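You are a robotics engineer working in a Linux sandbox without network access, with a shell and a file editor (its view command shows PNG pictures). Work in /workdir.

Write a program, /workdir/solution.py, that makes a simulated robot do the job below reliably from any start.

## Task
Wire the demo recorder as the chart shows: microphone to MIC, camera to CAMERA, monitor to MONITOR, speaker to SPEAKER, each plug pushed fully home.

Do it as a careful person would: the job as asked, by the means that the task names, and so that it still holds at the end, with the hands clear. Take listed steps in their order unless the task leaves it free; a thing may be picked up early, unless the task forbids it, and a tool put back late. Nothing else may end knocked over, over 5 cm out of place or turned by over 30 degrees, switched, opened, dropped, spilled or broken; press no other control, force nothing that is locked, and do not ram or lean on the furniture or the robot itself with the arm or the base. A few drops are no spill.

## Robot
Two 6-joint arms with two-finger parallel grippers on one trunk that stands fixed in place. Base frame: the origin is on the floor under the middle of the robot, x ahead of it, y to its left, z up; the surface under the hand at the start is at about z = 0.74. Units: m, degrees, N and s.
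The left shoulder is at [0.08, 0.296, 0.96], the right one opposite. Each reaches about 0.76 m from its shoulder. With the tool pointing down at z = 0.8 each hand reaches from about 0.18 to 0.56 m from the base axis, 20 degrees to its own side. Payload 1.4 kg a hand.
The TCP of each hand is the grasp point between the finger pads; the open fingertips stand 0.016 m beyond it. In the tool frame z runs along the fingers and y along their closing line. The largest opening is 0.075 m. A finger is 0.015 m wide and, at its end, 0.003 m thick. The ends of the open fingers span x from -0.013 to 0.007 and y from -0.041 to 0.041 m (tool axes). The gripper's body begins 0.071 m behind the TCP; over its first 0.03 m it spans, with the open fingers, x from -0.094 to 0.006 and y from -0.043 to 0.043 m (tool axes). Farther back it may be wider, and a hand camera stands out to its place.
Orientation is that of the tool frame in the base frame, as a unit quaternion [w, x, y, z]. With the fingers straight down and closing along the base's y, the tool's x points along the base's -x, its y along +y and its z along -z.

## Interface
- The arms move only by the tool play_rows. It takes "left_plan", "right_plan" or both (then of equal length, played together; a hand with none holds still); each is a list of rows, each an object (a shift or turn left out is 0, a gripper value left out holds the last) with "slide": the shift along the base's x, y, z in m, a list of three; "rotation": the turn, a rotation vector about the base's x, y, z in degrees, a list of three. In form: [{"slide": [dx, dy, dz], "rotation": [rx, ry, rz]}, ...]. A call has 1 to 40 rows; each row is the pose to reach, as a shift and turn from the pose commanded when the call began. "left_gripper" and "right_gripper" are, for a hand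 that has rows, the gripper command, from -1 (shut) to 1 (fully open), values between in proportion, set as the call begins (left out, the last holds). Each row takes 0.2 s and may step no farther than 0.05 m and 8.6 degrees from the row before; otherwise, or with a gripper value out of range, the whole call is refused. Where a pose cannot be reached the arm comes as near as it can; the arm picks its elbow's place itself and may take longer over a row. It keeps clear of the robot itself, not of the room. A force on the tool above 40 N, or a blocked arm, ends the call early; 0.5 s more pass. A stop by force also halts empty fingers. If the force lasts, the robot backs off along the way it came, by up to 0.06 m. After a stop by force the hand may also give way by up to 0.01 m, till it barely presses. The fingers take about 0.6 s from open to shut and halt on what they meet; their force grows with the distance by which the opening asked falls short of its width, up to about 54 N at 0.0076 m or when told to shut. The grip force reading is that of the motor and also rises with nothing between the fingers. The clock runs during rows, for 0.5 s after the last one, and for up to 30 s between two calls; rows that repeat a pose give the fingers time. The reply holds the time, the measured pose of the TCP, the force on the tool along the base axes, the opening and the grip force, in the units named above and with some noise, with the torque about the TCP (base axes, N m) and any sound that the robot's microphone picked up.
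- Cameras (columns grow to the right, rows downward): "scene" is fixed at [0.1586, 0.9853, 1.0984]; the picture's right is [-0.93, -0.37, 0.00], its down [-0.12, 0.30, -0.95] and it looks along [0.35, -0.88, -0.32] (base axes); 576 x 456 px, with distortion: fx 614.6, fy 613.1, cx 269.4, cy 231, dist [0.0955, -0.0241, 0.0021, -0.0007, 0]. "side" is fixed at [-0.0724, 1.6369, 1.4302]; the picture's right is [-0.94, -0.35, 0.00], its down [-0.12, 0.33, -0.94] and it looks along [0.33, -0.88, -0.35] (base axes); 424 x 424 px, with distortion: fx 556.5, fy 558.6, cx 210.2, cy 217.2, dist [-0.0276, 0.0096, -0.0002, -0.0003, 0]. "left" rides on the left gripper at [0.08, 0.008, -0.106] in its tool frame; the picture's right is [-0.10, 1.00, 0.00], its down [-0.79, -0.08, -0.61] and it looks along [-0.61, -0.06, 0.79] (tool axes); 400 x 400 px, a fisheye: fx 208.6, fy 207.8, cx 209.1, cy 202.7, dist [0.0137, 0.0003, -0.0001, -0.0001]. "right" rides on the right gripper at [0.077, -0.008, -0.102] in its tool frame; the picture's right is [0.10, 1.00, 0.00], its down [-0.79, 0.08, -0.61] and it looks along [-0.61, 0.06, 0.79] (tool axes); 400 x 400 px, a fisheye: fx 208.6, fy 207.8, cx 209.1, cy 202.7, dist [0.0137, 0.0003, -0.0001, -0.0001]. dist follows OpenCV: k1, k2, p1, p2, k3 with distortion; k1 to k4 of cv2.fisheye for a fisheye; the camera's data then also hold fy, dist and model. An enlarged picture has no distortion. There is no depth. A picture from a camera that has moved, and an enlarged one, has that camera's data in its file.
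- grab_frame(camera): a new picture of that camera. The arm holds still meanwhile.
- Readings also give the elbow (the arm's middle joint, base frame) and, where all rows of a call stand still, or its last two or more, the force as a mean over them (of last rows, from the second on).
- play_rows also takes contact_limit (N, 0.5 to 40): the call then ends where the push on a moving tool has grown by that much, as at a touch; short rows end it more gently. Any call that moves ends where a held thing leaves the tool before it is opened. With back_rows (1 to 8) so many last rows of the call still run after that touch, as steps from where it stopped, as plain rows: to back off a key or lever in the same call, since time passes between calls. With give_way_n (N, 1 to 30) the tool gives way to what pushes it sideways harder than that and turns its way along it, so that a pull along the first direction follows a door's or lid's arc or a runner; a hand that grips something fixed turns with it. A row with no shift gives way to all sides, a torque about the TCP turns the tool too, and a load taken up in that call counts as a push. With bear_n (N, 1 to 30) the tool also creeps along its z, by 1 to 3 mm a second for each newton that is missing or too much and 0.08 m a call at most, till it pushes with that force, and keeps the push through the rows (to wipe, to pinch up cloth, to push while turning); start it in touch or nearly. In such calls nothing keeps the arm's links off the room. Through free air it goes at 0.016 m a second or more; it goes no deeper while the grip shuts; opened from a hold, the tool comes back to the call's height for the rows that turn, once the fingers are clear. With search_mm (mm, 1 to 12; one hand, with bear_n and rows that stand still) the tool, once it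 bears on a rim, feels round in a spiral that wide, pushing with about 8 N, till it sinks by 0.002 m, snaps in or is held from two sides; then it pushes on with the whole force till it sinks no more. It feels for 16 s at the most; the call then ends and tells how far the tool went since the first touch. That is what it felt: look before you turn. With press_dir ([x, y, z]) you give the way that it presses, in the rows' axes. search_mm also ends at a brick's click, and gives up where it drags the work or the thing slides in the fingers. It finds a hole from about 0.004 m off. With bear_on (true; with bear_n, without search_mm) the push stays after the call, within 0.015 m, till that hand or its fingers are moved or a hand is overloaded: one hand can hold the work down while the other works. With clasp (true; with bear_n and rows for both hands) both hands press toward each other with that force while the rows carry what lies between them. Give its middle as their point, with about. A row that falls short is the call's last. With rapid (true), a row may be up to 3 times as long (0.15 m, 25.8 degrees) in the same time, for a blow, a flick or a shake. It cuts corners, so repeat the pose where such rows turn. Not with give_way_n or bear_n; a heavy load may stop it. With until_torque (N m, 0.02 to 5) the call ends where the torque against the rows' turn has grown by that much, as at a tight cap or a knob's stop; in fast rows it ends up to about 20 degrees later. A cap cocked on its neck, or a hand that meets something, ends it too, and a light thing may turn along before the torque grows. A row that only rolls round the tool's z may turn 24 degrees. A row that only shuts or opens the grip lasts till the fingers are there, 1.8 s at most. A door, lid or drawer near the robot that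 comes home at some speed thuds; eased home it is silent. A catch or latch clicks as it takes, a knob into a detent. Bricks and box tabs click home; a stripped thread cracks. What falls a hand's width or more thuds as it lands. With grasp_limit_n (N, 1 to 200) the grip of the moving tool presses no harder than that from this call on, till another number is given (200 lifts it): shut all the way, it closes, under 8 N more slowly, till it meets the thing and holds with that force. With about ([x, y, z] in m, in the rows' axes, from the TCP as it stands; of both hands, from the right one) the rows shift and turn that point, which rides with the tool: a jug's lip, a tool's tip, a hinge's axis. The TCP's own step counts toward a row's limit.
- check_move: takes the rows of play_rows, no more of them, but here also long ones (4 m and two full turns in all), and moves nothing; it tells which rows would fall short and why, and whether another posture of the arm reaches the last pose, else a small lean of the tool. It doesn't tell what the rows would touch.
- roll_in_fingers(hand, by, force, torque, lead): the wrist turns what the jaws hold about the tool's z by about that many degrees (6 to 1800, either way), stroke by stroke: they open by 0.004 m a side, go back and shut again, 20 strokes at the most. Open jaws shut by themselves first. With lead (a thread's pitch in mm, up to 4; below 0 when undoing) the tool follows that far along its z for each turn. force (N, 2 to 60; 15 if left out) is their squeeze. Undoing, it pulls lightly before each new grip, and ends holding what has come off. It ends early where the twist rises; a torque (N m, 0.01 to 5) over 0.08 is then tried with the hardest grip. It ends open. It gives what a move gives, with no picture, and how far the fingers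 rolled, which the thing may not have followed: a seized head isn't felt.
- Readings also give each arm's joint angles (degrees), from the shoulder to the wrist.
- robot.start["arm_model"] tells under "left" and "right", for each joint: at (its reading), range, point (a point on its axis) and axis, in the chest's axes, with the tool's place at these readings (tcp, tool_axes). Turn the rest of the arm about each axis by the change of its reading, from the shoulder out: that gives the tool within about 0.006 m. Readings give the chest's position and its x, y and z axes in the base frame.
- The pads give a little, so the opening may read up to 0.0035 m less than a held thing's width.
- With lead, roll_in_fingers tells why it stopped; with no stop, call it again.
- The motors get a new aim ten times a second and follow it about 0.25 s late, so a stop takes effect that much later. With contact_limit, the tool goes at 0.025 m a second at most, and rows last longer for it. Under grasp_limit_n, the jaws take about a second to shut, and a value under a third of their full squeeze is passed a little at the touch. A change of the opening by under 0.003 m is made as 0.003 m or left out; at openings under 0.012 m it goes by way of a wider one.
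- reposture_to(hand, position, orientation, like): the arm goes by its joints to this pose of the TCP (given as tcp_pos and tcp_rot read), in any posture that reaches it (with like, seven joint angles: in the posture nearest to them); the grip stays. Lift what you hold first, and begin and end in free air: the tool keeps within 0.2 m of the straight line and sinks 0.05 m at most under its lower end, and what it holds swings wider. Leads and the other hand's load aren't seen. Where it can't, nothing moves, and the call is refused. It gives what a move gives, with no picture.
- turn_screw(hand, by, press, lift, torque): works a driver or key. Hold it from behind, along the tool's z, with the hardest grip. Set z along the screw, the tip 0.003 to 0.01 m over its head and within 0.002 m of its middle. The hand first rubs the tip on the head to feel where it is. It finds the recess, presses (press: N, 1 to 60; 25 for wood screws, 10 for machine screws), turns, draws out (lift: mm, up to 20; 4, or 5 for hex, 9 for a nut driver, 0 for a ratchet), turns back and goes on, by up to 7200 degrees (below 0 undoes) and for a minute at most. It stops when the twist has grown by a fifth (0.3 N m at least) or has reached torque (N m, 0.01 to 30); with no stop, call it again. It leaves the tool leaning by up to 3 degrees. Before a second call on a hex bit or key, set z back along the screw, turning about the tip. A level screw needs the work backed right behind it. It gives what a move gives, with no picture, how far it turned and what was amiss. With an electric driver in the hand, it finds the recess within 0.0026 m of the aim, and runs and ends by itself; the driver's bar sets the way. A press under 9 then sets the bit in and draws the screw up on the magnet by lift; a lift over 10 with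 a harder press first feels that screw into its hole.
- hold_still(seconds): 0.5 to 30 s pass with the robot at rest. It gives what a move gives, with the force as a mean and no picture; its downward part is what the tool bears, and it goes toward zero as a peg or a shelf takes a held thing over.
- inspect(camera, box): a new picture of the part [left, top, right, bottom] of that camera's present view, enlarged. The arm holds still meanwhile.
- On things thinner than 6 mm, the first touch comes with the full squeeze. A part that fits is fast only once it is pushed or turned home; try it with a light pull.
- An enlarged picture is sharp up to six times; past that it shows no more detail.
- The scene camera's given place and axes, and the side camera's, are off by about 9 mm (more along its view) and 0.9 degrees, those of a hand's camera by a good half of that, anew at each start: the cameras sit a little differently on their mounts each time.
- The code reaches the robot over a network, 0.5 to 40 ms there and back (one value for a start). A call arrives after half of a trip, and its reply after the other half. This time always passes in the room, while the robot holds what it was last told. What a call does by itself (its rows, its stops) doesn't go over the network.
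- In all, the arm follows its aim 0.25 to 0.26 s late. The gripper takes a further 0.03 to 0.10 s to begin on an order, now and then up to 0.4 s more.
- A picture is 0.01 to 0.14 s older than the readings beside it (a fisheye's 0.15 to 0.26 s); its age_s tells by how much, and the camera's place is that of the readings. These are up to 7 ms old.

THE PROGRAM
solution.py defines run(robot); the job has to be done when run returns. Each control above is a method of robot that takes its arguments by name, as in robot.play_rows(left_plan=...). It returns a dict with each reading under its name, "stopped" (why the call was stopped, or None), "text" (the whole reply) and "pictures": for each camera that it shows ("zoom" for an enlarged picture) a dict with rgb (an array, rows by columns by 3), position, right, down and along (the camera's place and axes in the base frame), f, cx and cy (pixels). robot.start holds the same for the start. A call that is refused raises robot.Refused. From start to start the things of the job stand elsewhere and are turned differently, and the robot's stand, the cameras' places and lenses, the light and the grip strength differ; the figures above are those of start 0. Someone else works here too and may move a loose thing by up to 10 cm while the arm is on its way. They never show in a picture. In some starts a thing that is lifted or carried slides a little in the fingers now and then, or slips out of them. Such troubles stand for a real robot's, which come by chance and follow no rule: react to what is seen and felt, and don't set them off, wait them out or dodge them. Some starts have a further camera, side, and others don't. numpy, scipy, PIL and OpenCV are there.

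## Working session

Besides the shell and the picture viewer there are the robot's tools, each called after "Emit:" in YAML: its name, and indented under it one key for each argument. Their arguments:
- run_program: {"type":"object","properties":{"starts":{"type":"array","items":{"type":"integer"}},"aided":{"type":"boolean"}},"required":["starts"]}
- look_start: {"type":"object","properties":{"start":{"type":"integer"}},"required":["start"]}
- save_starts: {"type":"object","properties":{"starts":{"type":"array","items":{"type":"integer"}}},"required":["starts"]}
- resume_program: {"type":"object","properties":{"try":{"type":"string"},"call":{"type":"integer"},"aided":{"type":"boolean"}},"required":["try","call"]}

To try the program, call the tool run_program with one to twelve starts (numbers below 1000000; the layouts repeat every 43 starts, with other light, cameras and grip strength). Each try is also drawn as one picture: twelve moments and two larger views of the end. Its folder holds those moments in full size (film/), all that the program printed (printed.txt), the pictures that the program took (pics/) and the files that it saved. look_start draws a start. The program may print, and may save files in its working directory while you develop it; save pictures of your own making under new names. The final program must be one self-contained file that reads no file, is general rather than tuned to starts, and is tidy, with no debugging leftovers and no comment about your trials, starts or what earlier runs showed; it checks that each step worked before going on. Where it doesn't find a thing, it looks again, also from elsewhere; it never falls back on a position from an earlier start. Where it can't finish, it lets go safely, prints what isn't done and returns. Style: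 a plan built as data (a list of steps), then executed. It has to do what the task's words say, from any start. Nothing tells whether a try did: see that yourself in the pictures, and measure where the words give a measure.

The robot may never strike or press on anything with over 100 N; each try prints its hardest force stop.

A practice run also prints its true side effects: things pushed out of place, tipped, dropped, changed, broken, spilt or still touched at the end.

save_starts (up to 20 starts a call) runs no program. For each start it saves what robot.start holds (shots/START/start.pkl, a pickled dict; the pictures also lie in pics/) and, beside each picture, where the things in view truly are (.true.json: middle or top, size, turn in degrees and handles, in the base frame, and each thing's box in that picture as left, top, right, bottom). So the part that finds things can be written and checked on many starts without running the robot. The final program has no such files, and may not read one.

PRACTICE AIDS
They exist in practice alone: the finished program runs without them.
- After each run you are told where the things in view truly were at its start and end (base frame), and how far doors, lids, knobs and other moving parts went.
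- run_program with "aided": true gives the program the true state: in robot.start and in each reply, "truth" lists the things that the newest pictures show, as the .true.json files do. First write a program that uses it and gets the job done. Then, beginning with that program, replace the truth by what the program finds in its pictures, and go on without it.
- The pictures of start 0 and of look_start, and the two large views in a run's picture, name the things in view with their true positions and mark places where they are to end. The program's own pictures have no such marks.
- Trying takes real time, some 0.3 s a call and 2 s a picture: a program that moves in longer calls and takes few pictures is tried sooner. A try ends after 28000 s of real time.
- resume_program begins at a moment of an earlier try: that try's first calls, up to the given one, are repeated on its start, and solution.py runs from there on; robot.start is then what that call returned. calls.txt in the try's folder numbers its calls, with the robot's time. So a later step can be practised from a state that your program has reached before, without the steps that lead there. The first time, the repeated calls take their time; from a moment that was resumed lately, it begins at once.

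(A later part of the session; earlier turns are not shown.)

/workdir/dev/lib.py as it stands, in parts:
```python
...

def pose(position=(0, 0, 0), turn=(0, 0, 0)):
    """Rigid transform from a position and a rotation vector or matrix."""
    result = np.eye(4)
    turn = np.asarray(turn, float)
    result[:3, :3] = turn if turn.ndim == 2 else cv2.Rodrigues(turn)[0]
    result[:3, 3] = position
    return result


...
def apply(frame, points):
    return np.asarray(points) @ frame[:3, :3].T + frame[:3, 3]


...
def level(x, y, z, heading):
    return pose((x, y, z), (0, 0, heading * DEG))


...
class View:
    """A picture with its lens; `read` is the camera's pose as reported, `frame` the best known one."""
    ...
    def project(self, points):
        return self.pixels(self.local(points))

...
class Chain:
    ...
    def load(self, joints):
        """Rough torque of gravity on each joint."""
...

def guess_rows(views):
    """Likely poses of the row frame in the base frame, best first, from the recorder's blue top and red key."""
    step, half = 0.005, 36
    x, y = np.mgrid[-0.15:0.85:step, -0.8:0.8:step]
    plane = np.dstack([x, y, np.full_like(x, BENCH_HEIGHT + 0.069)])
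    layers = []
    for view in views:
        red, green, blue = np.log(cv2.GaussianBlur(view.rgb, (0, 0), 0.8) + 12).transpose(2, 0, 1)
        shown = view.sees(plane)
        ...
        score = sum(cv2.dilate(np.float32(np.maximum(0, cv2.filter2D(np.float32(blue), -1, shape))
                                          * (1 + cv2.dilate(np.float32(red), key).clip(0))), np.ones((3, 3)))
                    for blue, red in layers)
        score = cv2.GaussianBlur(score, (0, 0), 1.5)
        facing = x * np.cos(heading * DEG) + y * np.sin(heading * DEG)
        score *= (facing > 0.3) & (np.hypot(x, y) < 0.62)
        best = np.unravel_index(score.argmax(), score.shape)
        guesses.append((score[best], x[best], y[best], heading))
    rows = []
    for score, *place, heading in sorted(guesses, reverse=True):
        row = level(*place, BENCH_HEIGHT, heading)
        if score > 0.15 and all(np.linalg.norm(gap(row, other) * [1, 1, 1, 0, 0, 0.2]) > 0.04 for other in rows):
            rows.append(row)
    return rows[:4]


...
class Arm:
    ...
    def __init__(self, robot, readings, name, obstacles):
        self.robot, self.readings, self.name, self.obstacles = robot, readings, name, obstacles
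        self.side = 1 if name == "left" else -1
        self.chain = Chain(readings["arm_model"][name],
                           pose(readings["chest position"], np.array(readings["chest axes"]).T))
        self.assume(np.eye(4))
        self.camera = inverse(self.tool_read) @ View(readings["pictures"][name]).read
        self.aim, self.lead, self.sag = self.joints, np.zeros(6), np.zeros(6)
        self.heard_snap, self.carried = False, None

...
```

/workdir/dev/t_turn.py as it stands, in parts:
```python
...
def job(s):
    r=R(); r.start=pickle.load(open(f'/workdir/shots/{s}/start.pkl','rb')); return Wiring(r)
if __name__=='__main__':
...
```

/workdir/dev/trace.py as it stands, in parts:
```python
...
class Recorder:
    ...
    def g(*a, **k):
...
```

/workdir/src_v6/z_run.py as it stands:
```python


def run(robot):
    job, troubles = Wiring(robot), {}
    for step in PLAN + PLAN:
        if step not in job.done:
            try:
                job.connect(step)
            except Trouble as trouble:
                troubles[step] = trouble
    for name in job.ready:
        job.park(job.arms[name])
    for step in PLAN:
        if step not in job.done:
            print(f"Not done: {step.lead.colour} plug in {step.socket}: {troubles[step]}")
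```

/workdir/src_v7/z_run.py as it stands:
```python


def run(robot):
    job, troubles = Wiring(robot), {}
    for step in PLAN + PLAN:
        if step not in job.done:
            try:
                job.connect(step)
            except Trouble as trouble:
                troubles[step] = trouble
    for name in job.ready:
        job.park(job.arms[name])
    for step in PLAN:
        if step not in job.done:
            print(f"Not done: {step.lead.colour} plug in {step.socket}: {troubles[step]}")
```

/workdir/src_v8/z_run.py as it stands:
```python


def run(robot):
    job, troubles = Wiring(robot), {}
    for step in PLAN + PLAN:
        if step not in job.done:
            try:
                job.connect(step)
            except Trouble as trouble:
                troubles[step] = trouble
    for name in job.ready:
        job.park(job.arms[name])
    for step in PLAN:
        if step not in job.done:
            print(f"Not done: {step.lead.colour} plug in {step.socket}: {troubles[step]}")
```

View /workdir/out/m1.png

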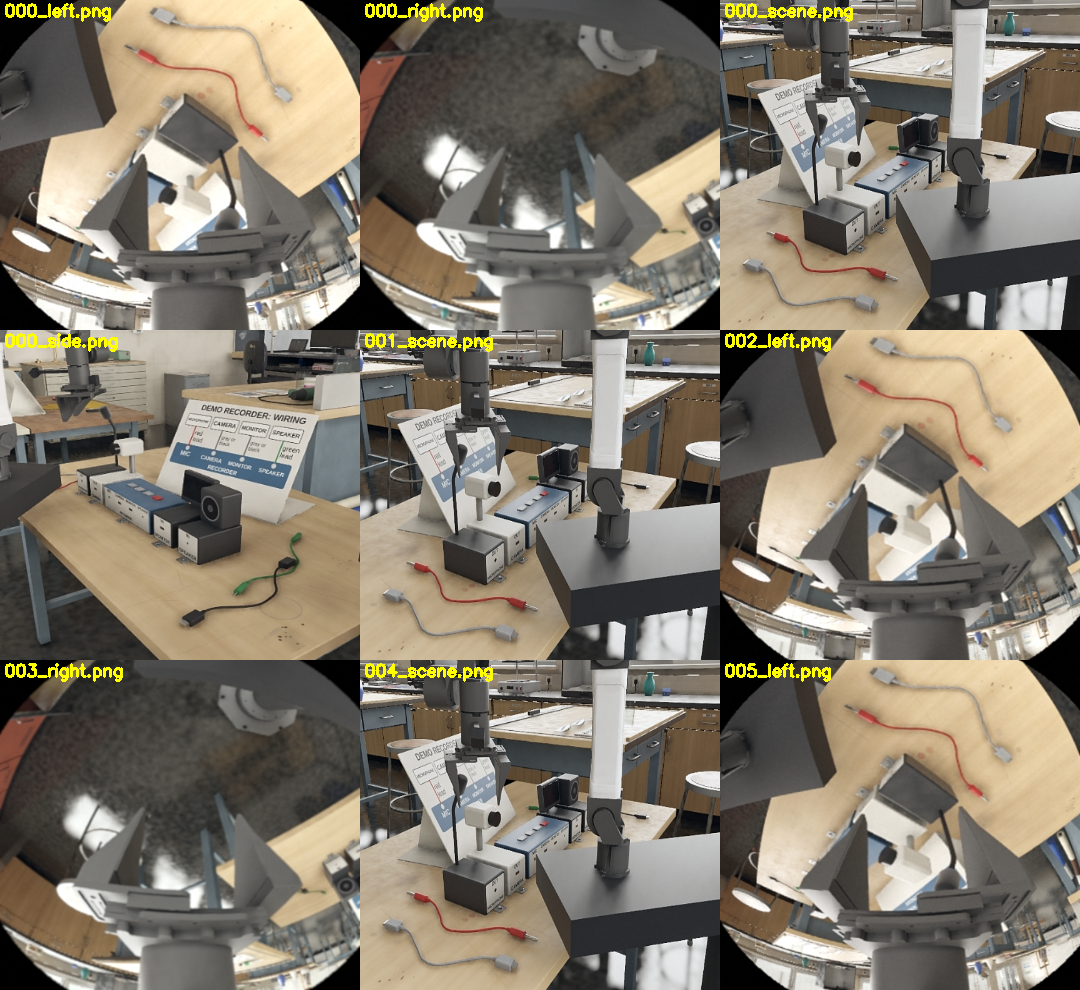

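```bash
cd /workdir/dev; ls ../shots | tr '\n' ' '; ls t_*.py | tr '\n' ' '; cat > t_gr.py <<'EOF'
from lib import *
import pickle,sys,glob,json,lib,inspect
src=inspect.getsource(lib.guess_rows).replace("    rows = []\n","    return sorted(guesses,reverse=True)[:1]\n    rows = []\n")
exec(src.replace('def guess_rows','def top'))
for s in sys.argv[1:]:
    d=pickle.load(open(f'/workdir/shots/{s}/start.pkl','rb')); o=[]
    for names in (['scene'],['left'],['right'],['side'],['scene','left','right']):
        if all(n in d['pictures'] for n in names): o.append('%s %.2f (%d %d %d)'%((names[0][:2]+'+'*(len(names)>1),)+(lambda g:(g[0],g[1]*1e3,g[2]*1e3,g[3]))(top([View(d['pictures'][n]) for n in names])[0])))
    print(s,*o)
    if s=='58':
        v=View(d['pictures']['scene']); p=v.project(apply(level(0.364,0.343,0.74,45),[(0.02,0.09,0.069),(0.09,0.09,0.069),(0.02,-0.09,0.069),(0.055,-0.06,0.072),(-0.05,0.45,0)])); print(p.round(),[v.rgb[int(y),int(x)] for x,y in p])
        print({k:np.round(d['pictures']['scene'][k],3) for k in ('position','along')})
EOF
OMP_NUM_THREADS=1 python3 t_gr.py 58 15 101 53 10 96 39 82 0 1 2 3
```

```text
0 1 10 1000 1001 1002 101 11 12 13 14 15 16 17 18 19 2 20 21 22 23 24 25 26 27 28 29 3 30 31 32 33 34 35 36 37 38 39 4 40 41 42 43 5 5000 53 58 6 7 77777 8 82 86 9 96 t_aside.py t_at.py t_blk.py t_box.py t_c.py t_cross.py t_d.py t_data.py t_dbg.py t_dead.py t_dev.py t_dip.py t_dip2.py t_dip3.py t_find.py t_fit.py t_fit2.py t_fit3.py t_fit4.py t_g.py t_h.py t_half.py t_hold.py t_lean.py t_lift.py t_load.py t_log.py t_map.py t_meas.py t_meas2.py t_oor.py t_opt.py t_over.py t_p.py t_p3.py t_pin.py t_plug.py t_q.py t_r.py t_reg.py t_rep.py t_res.py t_row.py t_seq.py t_slab.py t_so.py t_so2.py t_so3.py t_t3.py t_turn.py t_turn2.py t_way.py t_wrist.py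 58 sc 0.12 (355 375 0) le 0.03 (300 409 0) ri 0.00 (510 -350 0) si 0.73 (365 340 45) sc+ 0.13 (315 334 42)
[[253. 250.]
 [218. 242.]
 [305. 219.]
 [281. 219.]
 [136. 421.]] [array([163., 168., 174.], dtype=float32), array([142., 123.,  96.], dtype=float32), array([64., 75., 88.], dtype=float32), array([183., 185., 187.], dtype=float32), array([145., 141., 137.], dtype=float32)]
{'position': array([-0.617,  0.622,  1.204]), 'along': array([ 0.908, -0.223, -0.354])}
15 sc 0.28 (380 300 48) le 0.05 (300 399 0) ri 0.00 (554 135 0) si 0.03 (365 260 0) sc+ 0.28 (380 300 48)
101 sc 0.71 (375 345 45) le 0.76 (350 340 42) ri 0.00 (600 -5 0) si 0.04 (505 -195 -48) sc+ 1.31 (365 345 45)
53 sc 0.68 (355 345 48) le 0.00 (345 514 12) ri 0.99 (345 310 48) si 0.45 (380 359 45) sc+ 1.28 (350 324 51)
10 sc 1.04 (355 340 45) le 0.00 (265 439 75) ri 0.73 (345 294 48) si 0.51 (350 304 48) sc+ 1.30 (350 330 45)
96 sc 1.33 (390 369 45) le 0.00 (345 514 12) ri 0.03 (585 -205 -66) si 0.59 (334 395 45) sc+ 1.33 (390 369 45)
39 sc 0.96 (380 304 45) le 0.81 (365 359 48) ri 0.00 (-150 -800 75) si 0.84 (380 310 48) sc+ 1.06 (385 304 45)
82 sc 0.34 (400 330 48) le 0.64 (370 359 45) ri 0.00 (595 25 -45) si 0.04 (360 324 51) sc+ 0.84 (375 355 42)
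0 sc 0.10 (540 -300 0) le 0.23 (439 74 -3) ri 0.79 (425 30 0) si 0.09 (545 -295 0) sc+ 0.83 (425 30 0)
1 sc 1.13 (429 -10 3) le 0.17 (405 59 0) ri 0.73 (464 30 -9) si 0.24 (434 -40 0) sc+ 1.44 (439 0 6)
2 sc 0.50 (439 59 0) le 0.33 (444 59 0) ri 0.75 (449 20 0) si 0.77 (444 15 -3) sc+ 1.35 (444 39 0)
3 sc 0.16 (554 -275 12) le 0.24 (434 25 -6) ri 0.56 (449 0 -3) si 0.00 (530 -320 -75) sc+ 0.78 (444 5 0)
```

```bash
cd /workdir; wc -l src/*.py; cat tools/build.sh; cat src/z_run.py
```

```text
  218 src/a_geometry.py
  152 src/b_panels.py
  468 src/c_arm.py
  185 src/d_plugs.py
  737 src/e_job.py
   22 src/z_run.py
 1782 total
#!/bin/bash
# build.sh [extra files]: concatenate src parts (+ extras) into solution.py and dev/lib.py
cd /workdir; cat src/[a-y]_*.py > dev/lib.py; cat dev/lib.py "$@" > solution.py; python3 -c "import ast;ast.parse(open('solution.py').read())"


def run(robot):
    job = Wiring(robot)
    try:
        plan = job.choose_plan()
    except Trouble as trouble:
        print(f"Not done: no plug is in, because {trouble}")
        return
    left, troubles = list(plan), {}
    for step in plan + plan:
        if step in left:
            try:
                job.carry_out(step)
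                left.remove(step)
            except Trouble as trouble:
                troubles[step] = trouble
    for name in job.ready:
        job.park(job.arms[name])
    for step in left:
        if isinstance(step, Connect):
            print(f"Not done: {step.lead.colour} plug in {step.socket}: {troubles[step]}")
```

```bash
cd /workdir; cat src/a_geometry.py src/b_panels.py
```

```text
"""Wires the demo recorder: four leads, eight plugs, each pushed home by the nearer arm.

All planning is done in the row frame: its origin lies on the bench under the middle of the recorder's
panel, x points into the devices, y to the left and z up. Lengths are in metres, headings in degrees.
Each arm learns where it truly is in that frame from the lettering on the panels.
"""
import functools
import itertools
import re
from collections import Counter, namedtuple
from contextlib import suppress

import cv2
import numpy as np
from PIL import Image, ImageDraw, ImageFont
from scipy.spatial.transform import Rotation

BENCH_HEIGHT = 0.74
SOCKET_HEIGHT = 0.04
BENCH_EDGE, BENCH_SIDE = -0.205, 0.6
# Boxes round the devices: their cases, the microphone, camera, monitor and speaker on them, and the chart behind.
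FIXTURES = [((0, 0.125), (-0.298, 0.293), (0, 0.069)), ((0.068, 0.12), (0.238, 0.272), (0, 0.26)),
            ((0.052, 0.145), (0.14, 0.192), (0, 0.18)), ((0.055, 0.125), (-0.295, -0.115), (0, 0.15)),
            ((0.15, 0.35), (-0.25, 0.25), (0, 0.28))]
DEG = np.pi / 180


class Trouble(Exception):
    """A step did not work out."""


class Cramped(Trouble):
    """A cable lies where the fingers have to go."""


class Missed(Trouble):
    """The plug is still well held, but has not found its socket."""


# ---------------------------------------------------------------- geometry

def pose(position=(0, 0, 0), turn=(0, 0, 0)):
    """Rigid transform from a position and a rotation vector or matrix."""
    result = np.eye(4)
    turn = np.asarray(turn, float)
    result[:3, :3] = turn if turn.ndim == 2 else cv2.Rodrigues(turn)[0]
    result[:3, 3] = position
    return result


def inverse(frame):
    return pose(-frame[:3, 3] @ frame[:3, :3], frame[:3, :3].T)


def apply(frame, points):
    return np.asarray(points) @ frame[:3, :3].T + frame[:3, 3]


def gap(goal, now):
    """Shift and rotation vector that lead from one pose to another, in their common axes."""
    return np.r_[goal[:3, 3] - now[:3, 3], Rotation.from_matrix(goal[:3, :3] @ now[:3, :3].T).as_rotvec()]


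def level(x, y, z, heading):
    return pose((x, y, z), (0, 0, heading * DEG))


def raised(frame, height):
    return pose((0, 0, height)) @ frame


def heading_of(frame):
    return np.arctan2(frame[1, 0], frame[0, 0]) / DEG


def wrap(degrees):
    return (degrees + 180) % 360 - 180


def unit(vectors):
    return vectors / np.linalg.norm(vectors, axis=-1, keepdims=True)


def corners(xs, ys, zs):
    return np.array([(x, y, z) for x in xs for y in ys for z in zs], float)


def distance_to(boxes, points):
    """Least distance from the points to the boxes, below zero inside one."""
    boxes = np.asarray(boxes)
    outside = np.maximum(boxes[..., 0] - points[:, None], points[:, None] - boxes[..., 1])
    return (np.linalg.norm(np.maximum(outside, 0), axis=2) + np.minimum(outside.max(2), 0)).min()


def fit(residual, prior, covariance, start=None, outlier=3.0, rounds=8):
    """Robust Gauss-Newton fit of whitened residuals under a Gaussian prior: estimate and its covariance."""
    root = np.linalg.cholesky(covariance)
    now = np.zeros(len(prior)) if start is None else np.linalg.solve(root, start - prior)
    for turn in range(rounds):
        error = residual(prior + root @ now)
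        slope = np.array([residual(prior + root @ now + 1e-3 * column) - error for column in root.T]).T / 1e-3
        weight = 1 / (1 + (error / max(outlier, 2.5 * np.median(np.abs(error)))) ** 2)
        normal = slope.T @ (weight[:, None] * slope) + np.eye(len(prior))
        step = np.linalg.solve(normal, slope.T @ (weight * error) + now)
        now -= step
        if step @ normal @ step < 0.02:
            break
    return prior + root @ now, root @ np.linalg.inv(normal) @ root.T


class View:
    """A picture with its lens; `read` is the camera's pose as reported, `frame` the best known one."""

    def __init__(self, picture):
        self.rgb = np.asarray(picture["rgb"], np.float32)
        left, _, right = np.linalg.svd(np.array([picture["right"], picture["down"], picture["along"]], float).T)
        self.read = self.frame = pose(picture["position"], left @ right)
        self.focal = np.array([picture["f"], picture.get("fy", picture["f"])])
        self.centre = np.array([picture["cx"], picture["cy"]]) - 0.5
        self.size = np.array(self.rgb.shape[1::-1])
        self.model = picture.get("model")
        self.dist = picture.get("dist")

    def local(self, points):
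        return (np.asarray(points) - self.frame[:3, 3]) @ self.frame[:3, :3]

    def pixels(self, local):
        k = self.dist
        if self.model == "fisheye":
            radius = np.hypot(local[..., 0], local[..., 1]) + 1e-12
            angle = np.arctan2(radius, local[..., 2])
            bent = angle * np.polyval([k[3], k[2], k[1], k[0], 1], np.minimum(angle, 1.6) ** 2)
            flat = local[..., :2] * (bent / radius)[..., None]
        else:
            flat = local[..., :2] / np.maximum(local[..., 2:], 1e-4)
            if self.model:
                flat = flat * np.polyval([k[4], k[1], k[0], 1], np.minimum((flat ** 2).sum(-1), 1))[..., None]
        return flat * self.focal + self.centre

    def project(self, points):
        return self.pixels(self.local(points))

    def sees(self, points, margin=3):
        pixels = self.project(points)
        inside = ((pixels > margin) & (pixels < self.size - 1 - margin)).all(-1)
        if self.model == "fisheye":
            inside &= np.linalg.norm(pixels - self.size / 2, axis=-1) < 0.52 * self.size[0]
        return inside

    def sample(self, points, image=None):
        pixels = np.float32(self.project(points))
        return cv2.remap(self.rgb if image is None else image, pixels[..., 0], pixels[..., 1], cv2.INTER_LINEAR)

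    def cover(self, solids):
        """Mask of the pixels that these convex solids (arrays of corner points) cover."""
        mask = np.zeros(self.rgb.shape[:2], np.uint8)
        for solid in solids:
            local = self.local(solid)
            if self.model != "fisheye":
                local = local[local[:, 2] > 0.005]
            if len(local) > 2:
                outline = cv2.convexHull(np.int32(np.clip(self.pixels(local), -3000, 3000) * 8))
                cv2.fillConvexPoly(mask, outline, 1, shift=3)
        return mask > 0


class Chain:
    """Kinematics of one arm as its motors see it; joint angles in radians."""

    def __init__(self, model, chest):
        self.used = [k for k, axis in enumerate(model["axis"]) if np.any(axis)]
        self.rest = np.array(model["at"])[self.used] * DEG
        self.limits = np.array(model["range"])[self.used] * DEG
        self.points = apply(chest, model["point"])[self.used]
        self.axes = unit(np.array(model["axis"])[self.used]) @ chest[:3, :3].T
        left, _, right = np.linalg.svd(np.array(model["tool_axes"]).T)
        self.tool = chest @ pose(model["tcp"], left @ right)

    def forward(self, joints):
        """Pose of the tool, and a point on each joint's axis with its direction."""
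        frame, points, axes = np.eye(4), [], []
        for point, axis, angle in zip(self.points, self.axes, joints - self.rest):
            points.append(frame[:3, :3] @ point + frame[:3, 3])
            axes.append(frame[:3, :3] @ axis)
            turn = cv2.Rodrigues(axis * angle)[0]
            frame = frame @ pose(point - turn @ point, turn)
        return frame @ self.tool, np.array(points), np.array(axes)

    def facing(self, point):
        """A plain posture that is turned toward a point."""
        (x, y), (x0, y0) = point[:2] - self.points[0, :2], self.tool[:2, 3] - self.points[0, :2]
        turn = np.arctan2(x0 * y - y0 * x, x0 * x + y0 * y)
        return np.r_[self.rest[0] + turn * self.axes[0, 2], self.rest[1:5], 0]

    def solve(self, goal, joints):
        """Joint angles nearest to the goal, and by how much (m) they miss it."""
        for _ in range(40):
            tool, points, axes = self.forward(joints)
            error = gap(goal, tool) * [1, 1, 1, 0.2, 0.2, 0.2]
            if np.linalg.norm(error) < 2e-5:
                break
            slope = np.vstack([np.cross(axes, tool[:3, 3] - points).T, 0.2 * axes.T])
            step = np.linalg.solve(slope.T @ slope + (2e-5 + error @ error) * np.eye(6), slope.T @ error)
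            moved = np.clip(joints + step / max(1, np.abs(step).max() / 0.4), *self.limits.T)
            if np.abs(moved - joints).max() < 2e-5:
                break
            joints = moved
        return joints, np.linalg.norm(error)

    def load(self, joints):
        """Rough torque of gravity on each joint."""
        tool, points, axes = self.forward(joints)
        masses = ((1, points[1:3].mean(0), 1.2), (2, points[2:4].mean(0), 1.0), (3, points[4], 0.4),
                  (4, points[5], 0.35), (5, apply(tool, (-0.035, 0, -0.1)), 0.7))
        torque = np.zeros(6)
        for last, place, mass in masses:
            torque[:last + 1] += 9.81 * mass * np.cross(place - points, axes)[:last + 1, 2]
        return torque


# ---------------------------------------------------------------- the devices and their panels

# Letter metrics in thousandths of an em: advance, left and right edge of the ink.
GLYPHS = dict(A=(722, 25, 699), C=(722, 41, 692), D=(722, 67, 680), E=(667, 67, 628), H=(722, 67, 655),
              I=(278, 67, 211), K=(722, 67, 714), M=(833, 67, 766), N=(722, 67, 655), O=(778, 41, 736),
              P=(667, 67, 633), R=(722, 67, 703), S=(667, 29, 627), T=(611, 11, 599), U=(722, 60, 661))
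# Lettering, in mm: text, y and z of its middle, em size.
UPPER, LOWER = 57.85, 13.65
WORDS = (("OUT", 255.3, UPPER, 11.8), ("MICROPHONE", 255.1, LOWER, 8.7), ("OUT", 166.3, UPPER, 11.8),
         ("CAMERA", 166.3, LOWER, 12.3), ("MIC", 84.3, UPPER, 11.7), ("CAMERA", 28.4, UPPER, 10.65),
         ("MONITOR", -27.6, UPPER, 9.93), ("SPEAKER", -83.5, UPPER, 9.66), ("RECORDER", 0.45, LOWER, 10.48),
         ("IN", -165.4, UPPER, 12), ("MONITOR", -165.5, LOWER, 12.24), ("IN", -259.4, UPPER, 12),
         ("SPEAKER", -259.3, LOWER, 12.27))
# Sockets, in mm: y of the middle, width and height (equal for a round one).
SOCKETS = {"microphone": (255, 7.4, 7.4), "camera": (166, 15.2, 5.6), "MIC": (84, 7.4, 7.4),
           "CAMERA": (28, 15.2, 5.6), "MONITOR": (-28, 15.2, 5.6), "SPEAKER": (-84, 4.5, 4.5),
           "monitor": (-166, 15.2, 5.6), "speaker": (-260, 4.5, 4.5)}
INK_STEP, INK_LEFT, INK_TOP = 0.0002, 0.32, 0.07

Sighting = namedtuple("Sighting", "point ray spread")


def draw_panels():
    """The ink on the panels as one picture, and the landmarks in it (y, z, width, height)."""
    font, marks = ImageFont.load_default(200), []
    ink = np.zeros((700, 6400), np.float32)
    for text, y, z, em in WORDS:
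        y = begin = y + sum(GLYPHS[letter][0] for letter in text) * em / 2000
        top, bottom = round(700 - 10 * z - 3.45 * em), round(700 - 10 * z + 3.45 * em)
        for letter in text:
            glyph = Image.new("L", (300, 300))
            ImageDraw.Draw(glyph).text((30, 10), letter, 255, font, stroke_width=6)
            advance, first, last = np.array(GLYPHS[letter]) * em / 1000
            left, right = round(3200 - 10 * (y - first)), round(3200 - 10 * (y - last))
            ink[top:bottom, left:right] = cv2.resize(np.float32(glyph.crop(glyph.getbbox())) / 255,
                                                     (right - left, bottom - top), interpolation=cv2.INTER_AREA)
            y -= advance
        cuts = np.linspace(begin + 1.2, y - 1.2, max(1, round((begin - y) / 22)) + 1)
        marks += [((a + b) / 2, z, a - b, 0.69 * em + 3.4) for a, b in zip(cuts, cuts[1:])]
    up, across = np.ogrid[69.95:0:-0.1, 319.95:-320:-0.1]
    up = up - SOCKET_HEIGHT * 1000
    for y, width, height in SOCKETS.values():
        ink[np.hypot(across - y, up) < width / 2 if width == height
            else (abs(across - y) < width / 2) & (abs(up) < height / 2)] = 1
        marks.append((y, SOCKET_HEIGHT * 1000, width + 8, height + 8))
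    return cv2.resize(ink, None, fx=0.5, fy=0.5, interpolation=cv2.INTER_AREA), np.array(marks) / 1000


INK, MARKS = draw_panels()


@functools.lru_cache(None)
def mark_picture(index, step, blur_y, blur_z):
    y, z, width, height = MARKS[index]
    column, row = (INK_LEFT - y) / INK_STEP - 0.5, (INK_TOP - z) / INK_STEP - 0.5
    first = int(column) - 150
    soft = cv2.GaussianBlur(INK[:, first:first + 300], (0, 0), sigmaX=blur_y, sigmaY=blur_z)
    wide, high = int(width / 2 / step), int(height / 2 / step)
    rows, columns = np.mgrid[-high:high + 1, -wide:wide + 1] * step / INK_STEP
    return -cv2.remap(soft, np.float32(columns + column - first), np.float32(rows + row), cv2.INTER_LINEAR)


def match_marks(view, radius, hidden):
    """For each landmark in view: its place, the pixel's size there, and a map of how well it fits nearby."""
    grey = view.rgb.mean(2)
    for index, (y, z, _, _) in enumerate(MARKS):
        point = np.array([0, y, z])
        if view.frame[0, 3] > -0.02 or not view.sees(point, 6):
            continue
        pixels = view.project(point + [[0, 0, 0], [0, 0.001, 0], [0, 0, 0.001]])
        grain = 0.001 / np.linalg.norm(pixels[1:] - pixels[0], axis=1)
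        if grain.max() > 0.0035 or hidden[int(pixels[0, 1]), int(pixels[0, 0])]:
            continue
        step = INK_STEP if grain.min() < 0.0004 and radius < 0.005 else 0.0005
        wanted = mark_picture(index, step, *np.maximum(1, np.round(0.8 * grain / INK_STEP)))
        high, wide = np.array(wanted.shape) // 2 + int(radius / step)
        down, right = np.mgrid[-high:high + 1, -wide:wide + 1] * step
        seen = view.sample(point - np.dstack([0 * down, right, down]), grey)
        yield point, grain.min(), step, cv2.matchTemplate(seen, wanted, cv2.TM_CCOEFF_NORMED)


def best_shift(scores, step):
    """Height and place (as a shift on the panel) of a score map's peak; no height if it lies on the rim."""
    row, column = np.unravel_index(scores.argmax(), scores.shape)
    middle = len(scores) // 2
    if max(abs(row - middle), abs(column - middle)) == middle:
        return 0, np.zeros(3)
    fine = [(a - c) / (2 * (a - 2 * b + c) - 1e-9)
            for a, b, c in (scores[row, column - 1:column + 2], scores[row - 1:row + 2, column])]
    return scores[row, column], -step * np.array([0, column - middle + fine[0], row - middle + fine[1]])


def sight_marks(view, radius, hidden):
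    found = []
    for point, grain, step, scores in match_marks(view, radius, hidden):
        score, shift = best_shift(scores, step)
        if score > 0.74:
            local = view.local(point + shift)
            found.append(Sighting(point, unit(local), np.hypot(0.00012, 0.17 * grain) / np.linalg.norm(local)))
    return found


def common_shift(view, radius, hidden):
    """The shift on the panel that most landmarks agree on, with the strength of that agreement."""
    votes = np.zeros((2 * int(radius / 0.0005) + 1,) * 2, np.float32)
    for point, _, step, scores in match_marks(view, radius, hidden):
        aside = abs(point[1] - view.frame[1, 3])
        slack = 2 * int((0.001 + 0.05 * aside) / step) + 1
        votes += cv2.dilate(np.clip(scores - 0.45, 0, 1) ** 2, np.ones((slack, slack))) / (1 + (aside / 0.15) ** 2)
    return best_shift(cv2.GaussianBlur(votes, (0, 0), 1.5), 0.0005)


def sighting_errors(camera, sightings):
    points, rays, spreads = (np.array(part) for part in zip(*sightings))
    return (unit(apply(inverse(camera), points)) - rays) / spreads[:, None]


def guess_rows(views):
    """Likely poses of the row frame in the base frame, best first, from the recorder's blue top and red key."""
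    step, half = 0.005, 36
    x, y = np.mgrid[-0.15:0.85:step, -0.8:0.8:step]
    plane = np.dstack([x, y, np.full_like(x, BENCH_HEIGHT + 0.069)])
    layers = []
    for view in views:
        red, green, blue = np.log(cv2.GaussianBlur(view.rgb, (0, 0), 0.8) + 12).transpose(2, 0, 1)
        shown = view.sees(plane)
        layers.append([shown * view.sample(plane, np.float32(np.clip(tint, 0, 1)))
                       for tint in ((blue - red - 0.15) / 0.25, (red - np.maximum(green, blue) - 0.45) / 0.3)])
    offsets = np.dstack(np.mgrid[-half:half + 1, -half:half + 1] * step)
    guesses = []
    for heading in range(-75, 76, 3):
        ahead, aside = (offsets @ level(0, 0, 0, heading)[:2, :2] - (0.055, 0)).transpose(2, 0, 1)
        top = (abs(ahead) < 0.055) & (abs(aside) < 0.115)
        rim = (abs(ahead) < 0.085) & (abs(aside) < 0.15) & ~top
        key = np.uint8((abs(ahead) < 0.015) & (abs(aside + 0.06) < 0.015))
        shape = np.float32(top / top.sum() - rim / rim.sum())
        score = sum(cv2.dilate(np.float32(np.maximum(0, cv2.filter2D(np.float32(blue), -1, shape))
                                          * (1 + cv2.dilate(np.float32(red), key).clip(0))), np.ones((3, 3)))
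                    for blue, red in layers)
        score = cv2.GaussianBlur(score, (0, 0), 1.5)
        facing = x * np.cos(heading * DEG) + y * np.sin(heading * DEG)
        score *= (facing > 0.3) & (np.hypot(x, y) < 0.62)
        best = np.unravel_index(score.argmax(), score.shape)
        guesses.append((score[best], x[best], y[best], heading))
    rows = []
    for score, *place, heading in sorted(guesses, reverse=True):
        row = level(*place, BENCH_HEIGHT, heading)
        if score > 0.15 and all(np.linalg.norm(gap(row, other) * [1, 1, 1, 0, 0, 0.2]) > 0.04 for other in rows):
            rows.append(row)
    return rows[:4]
```

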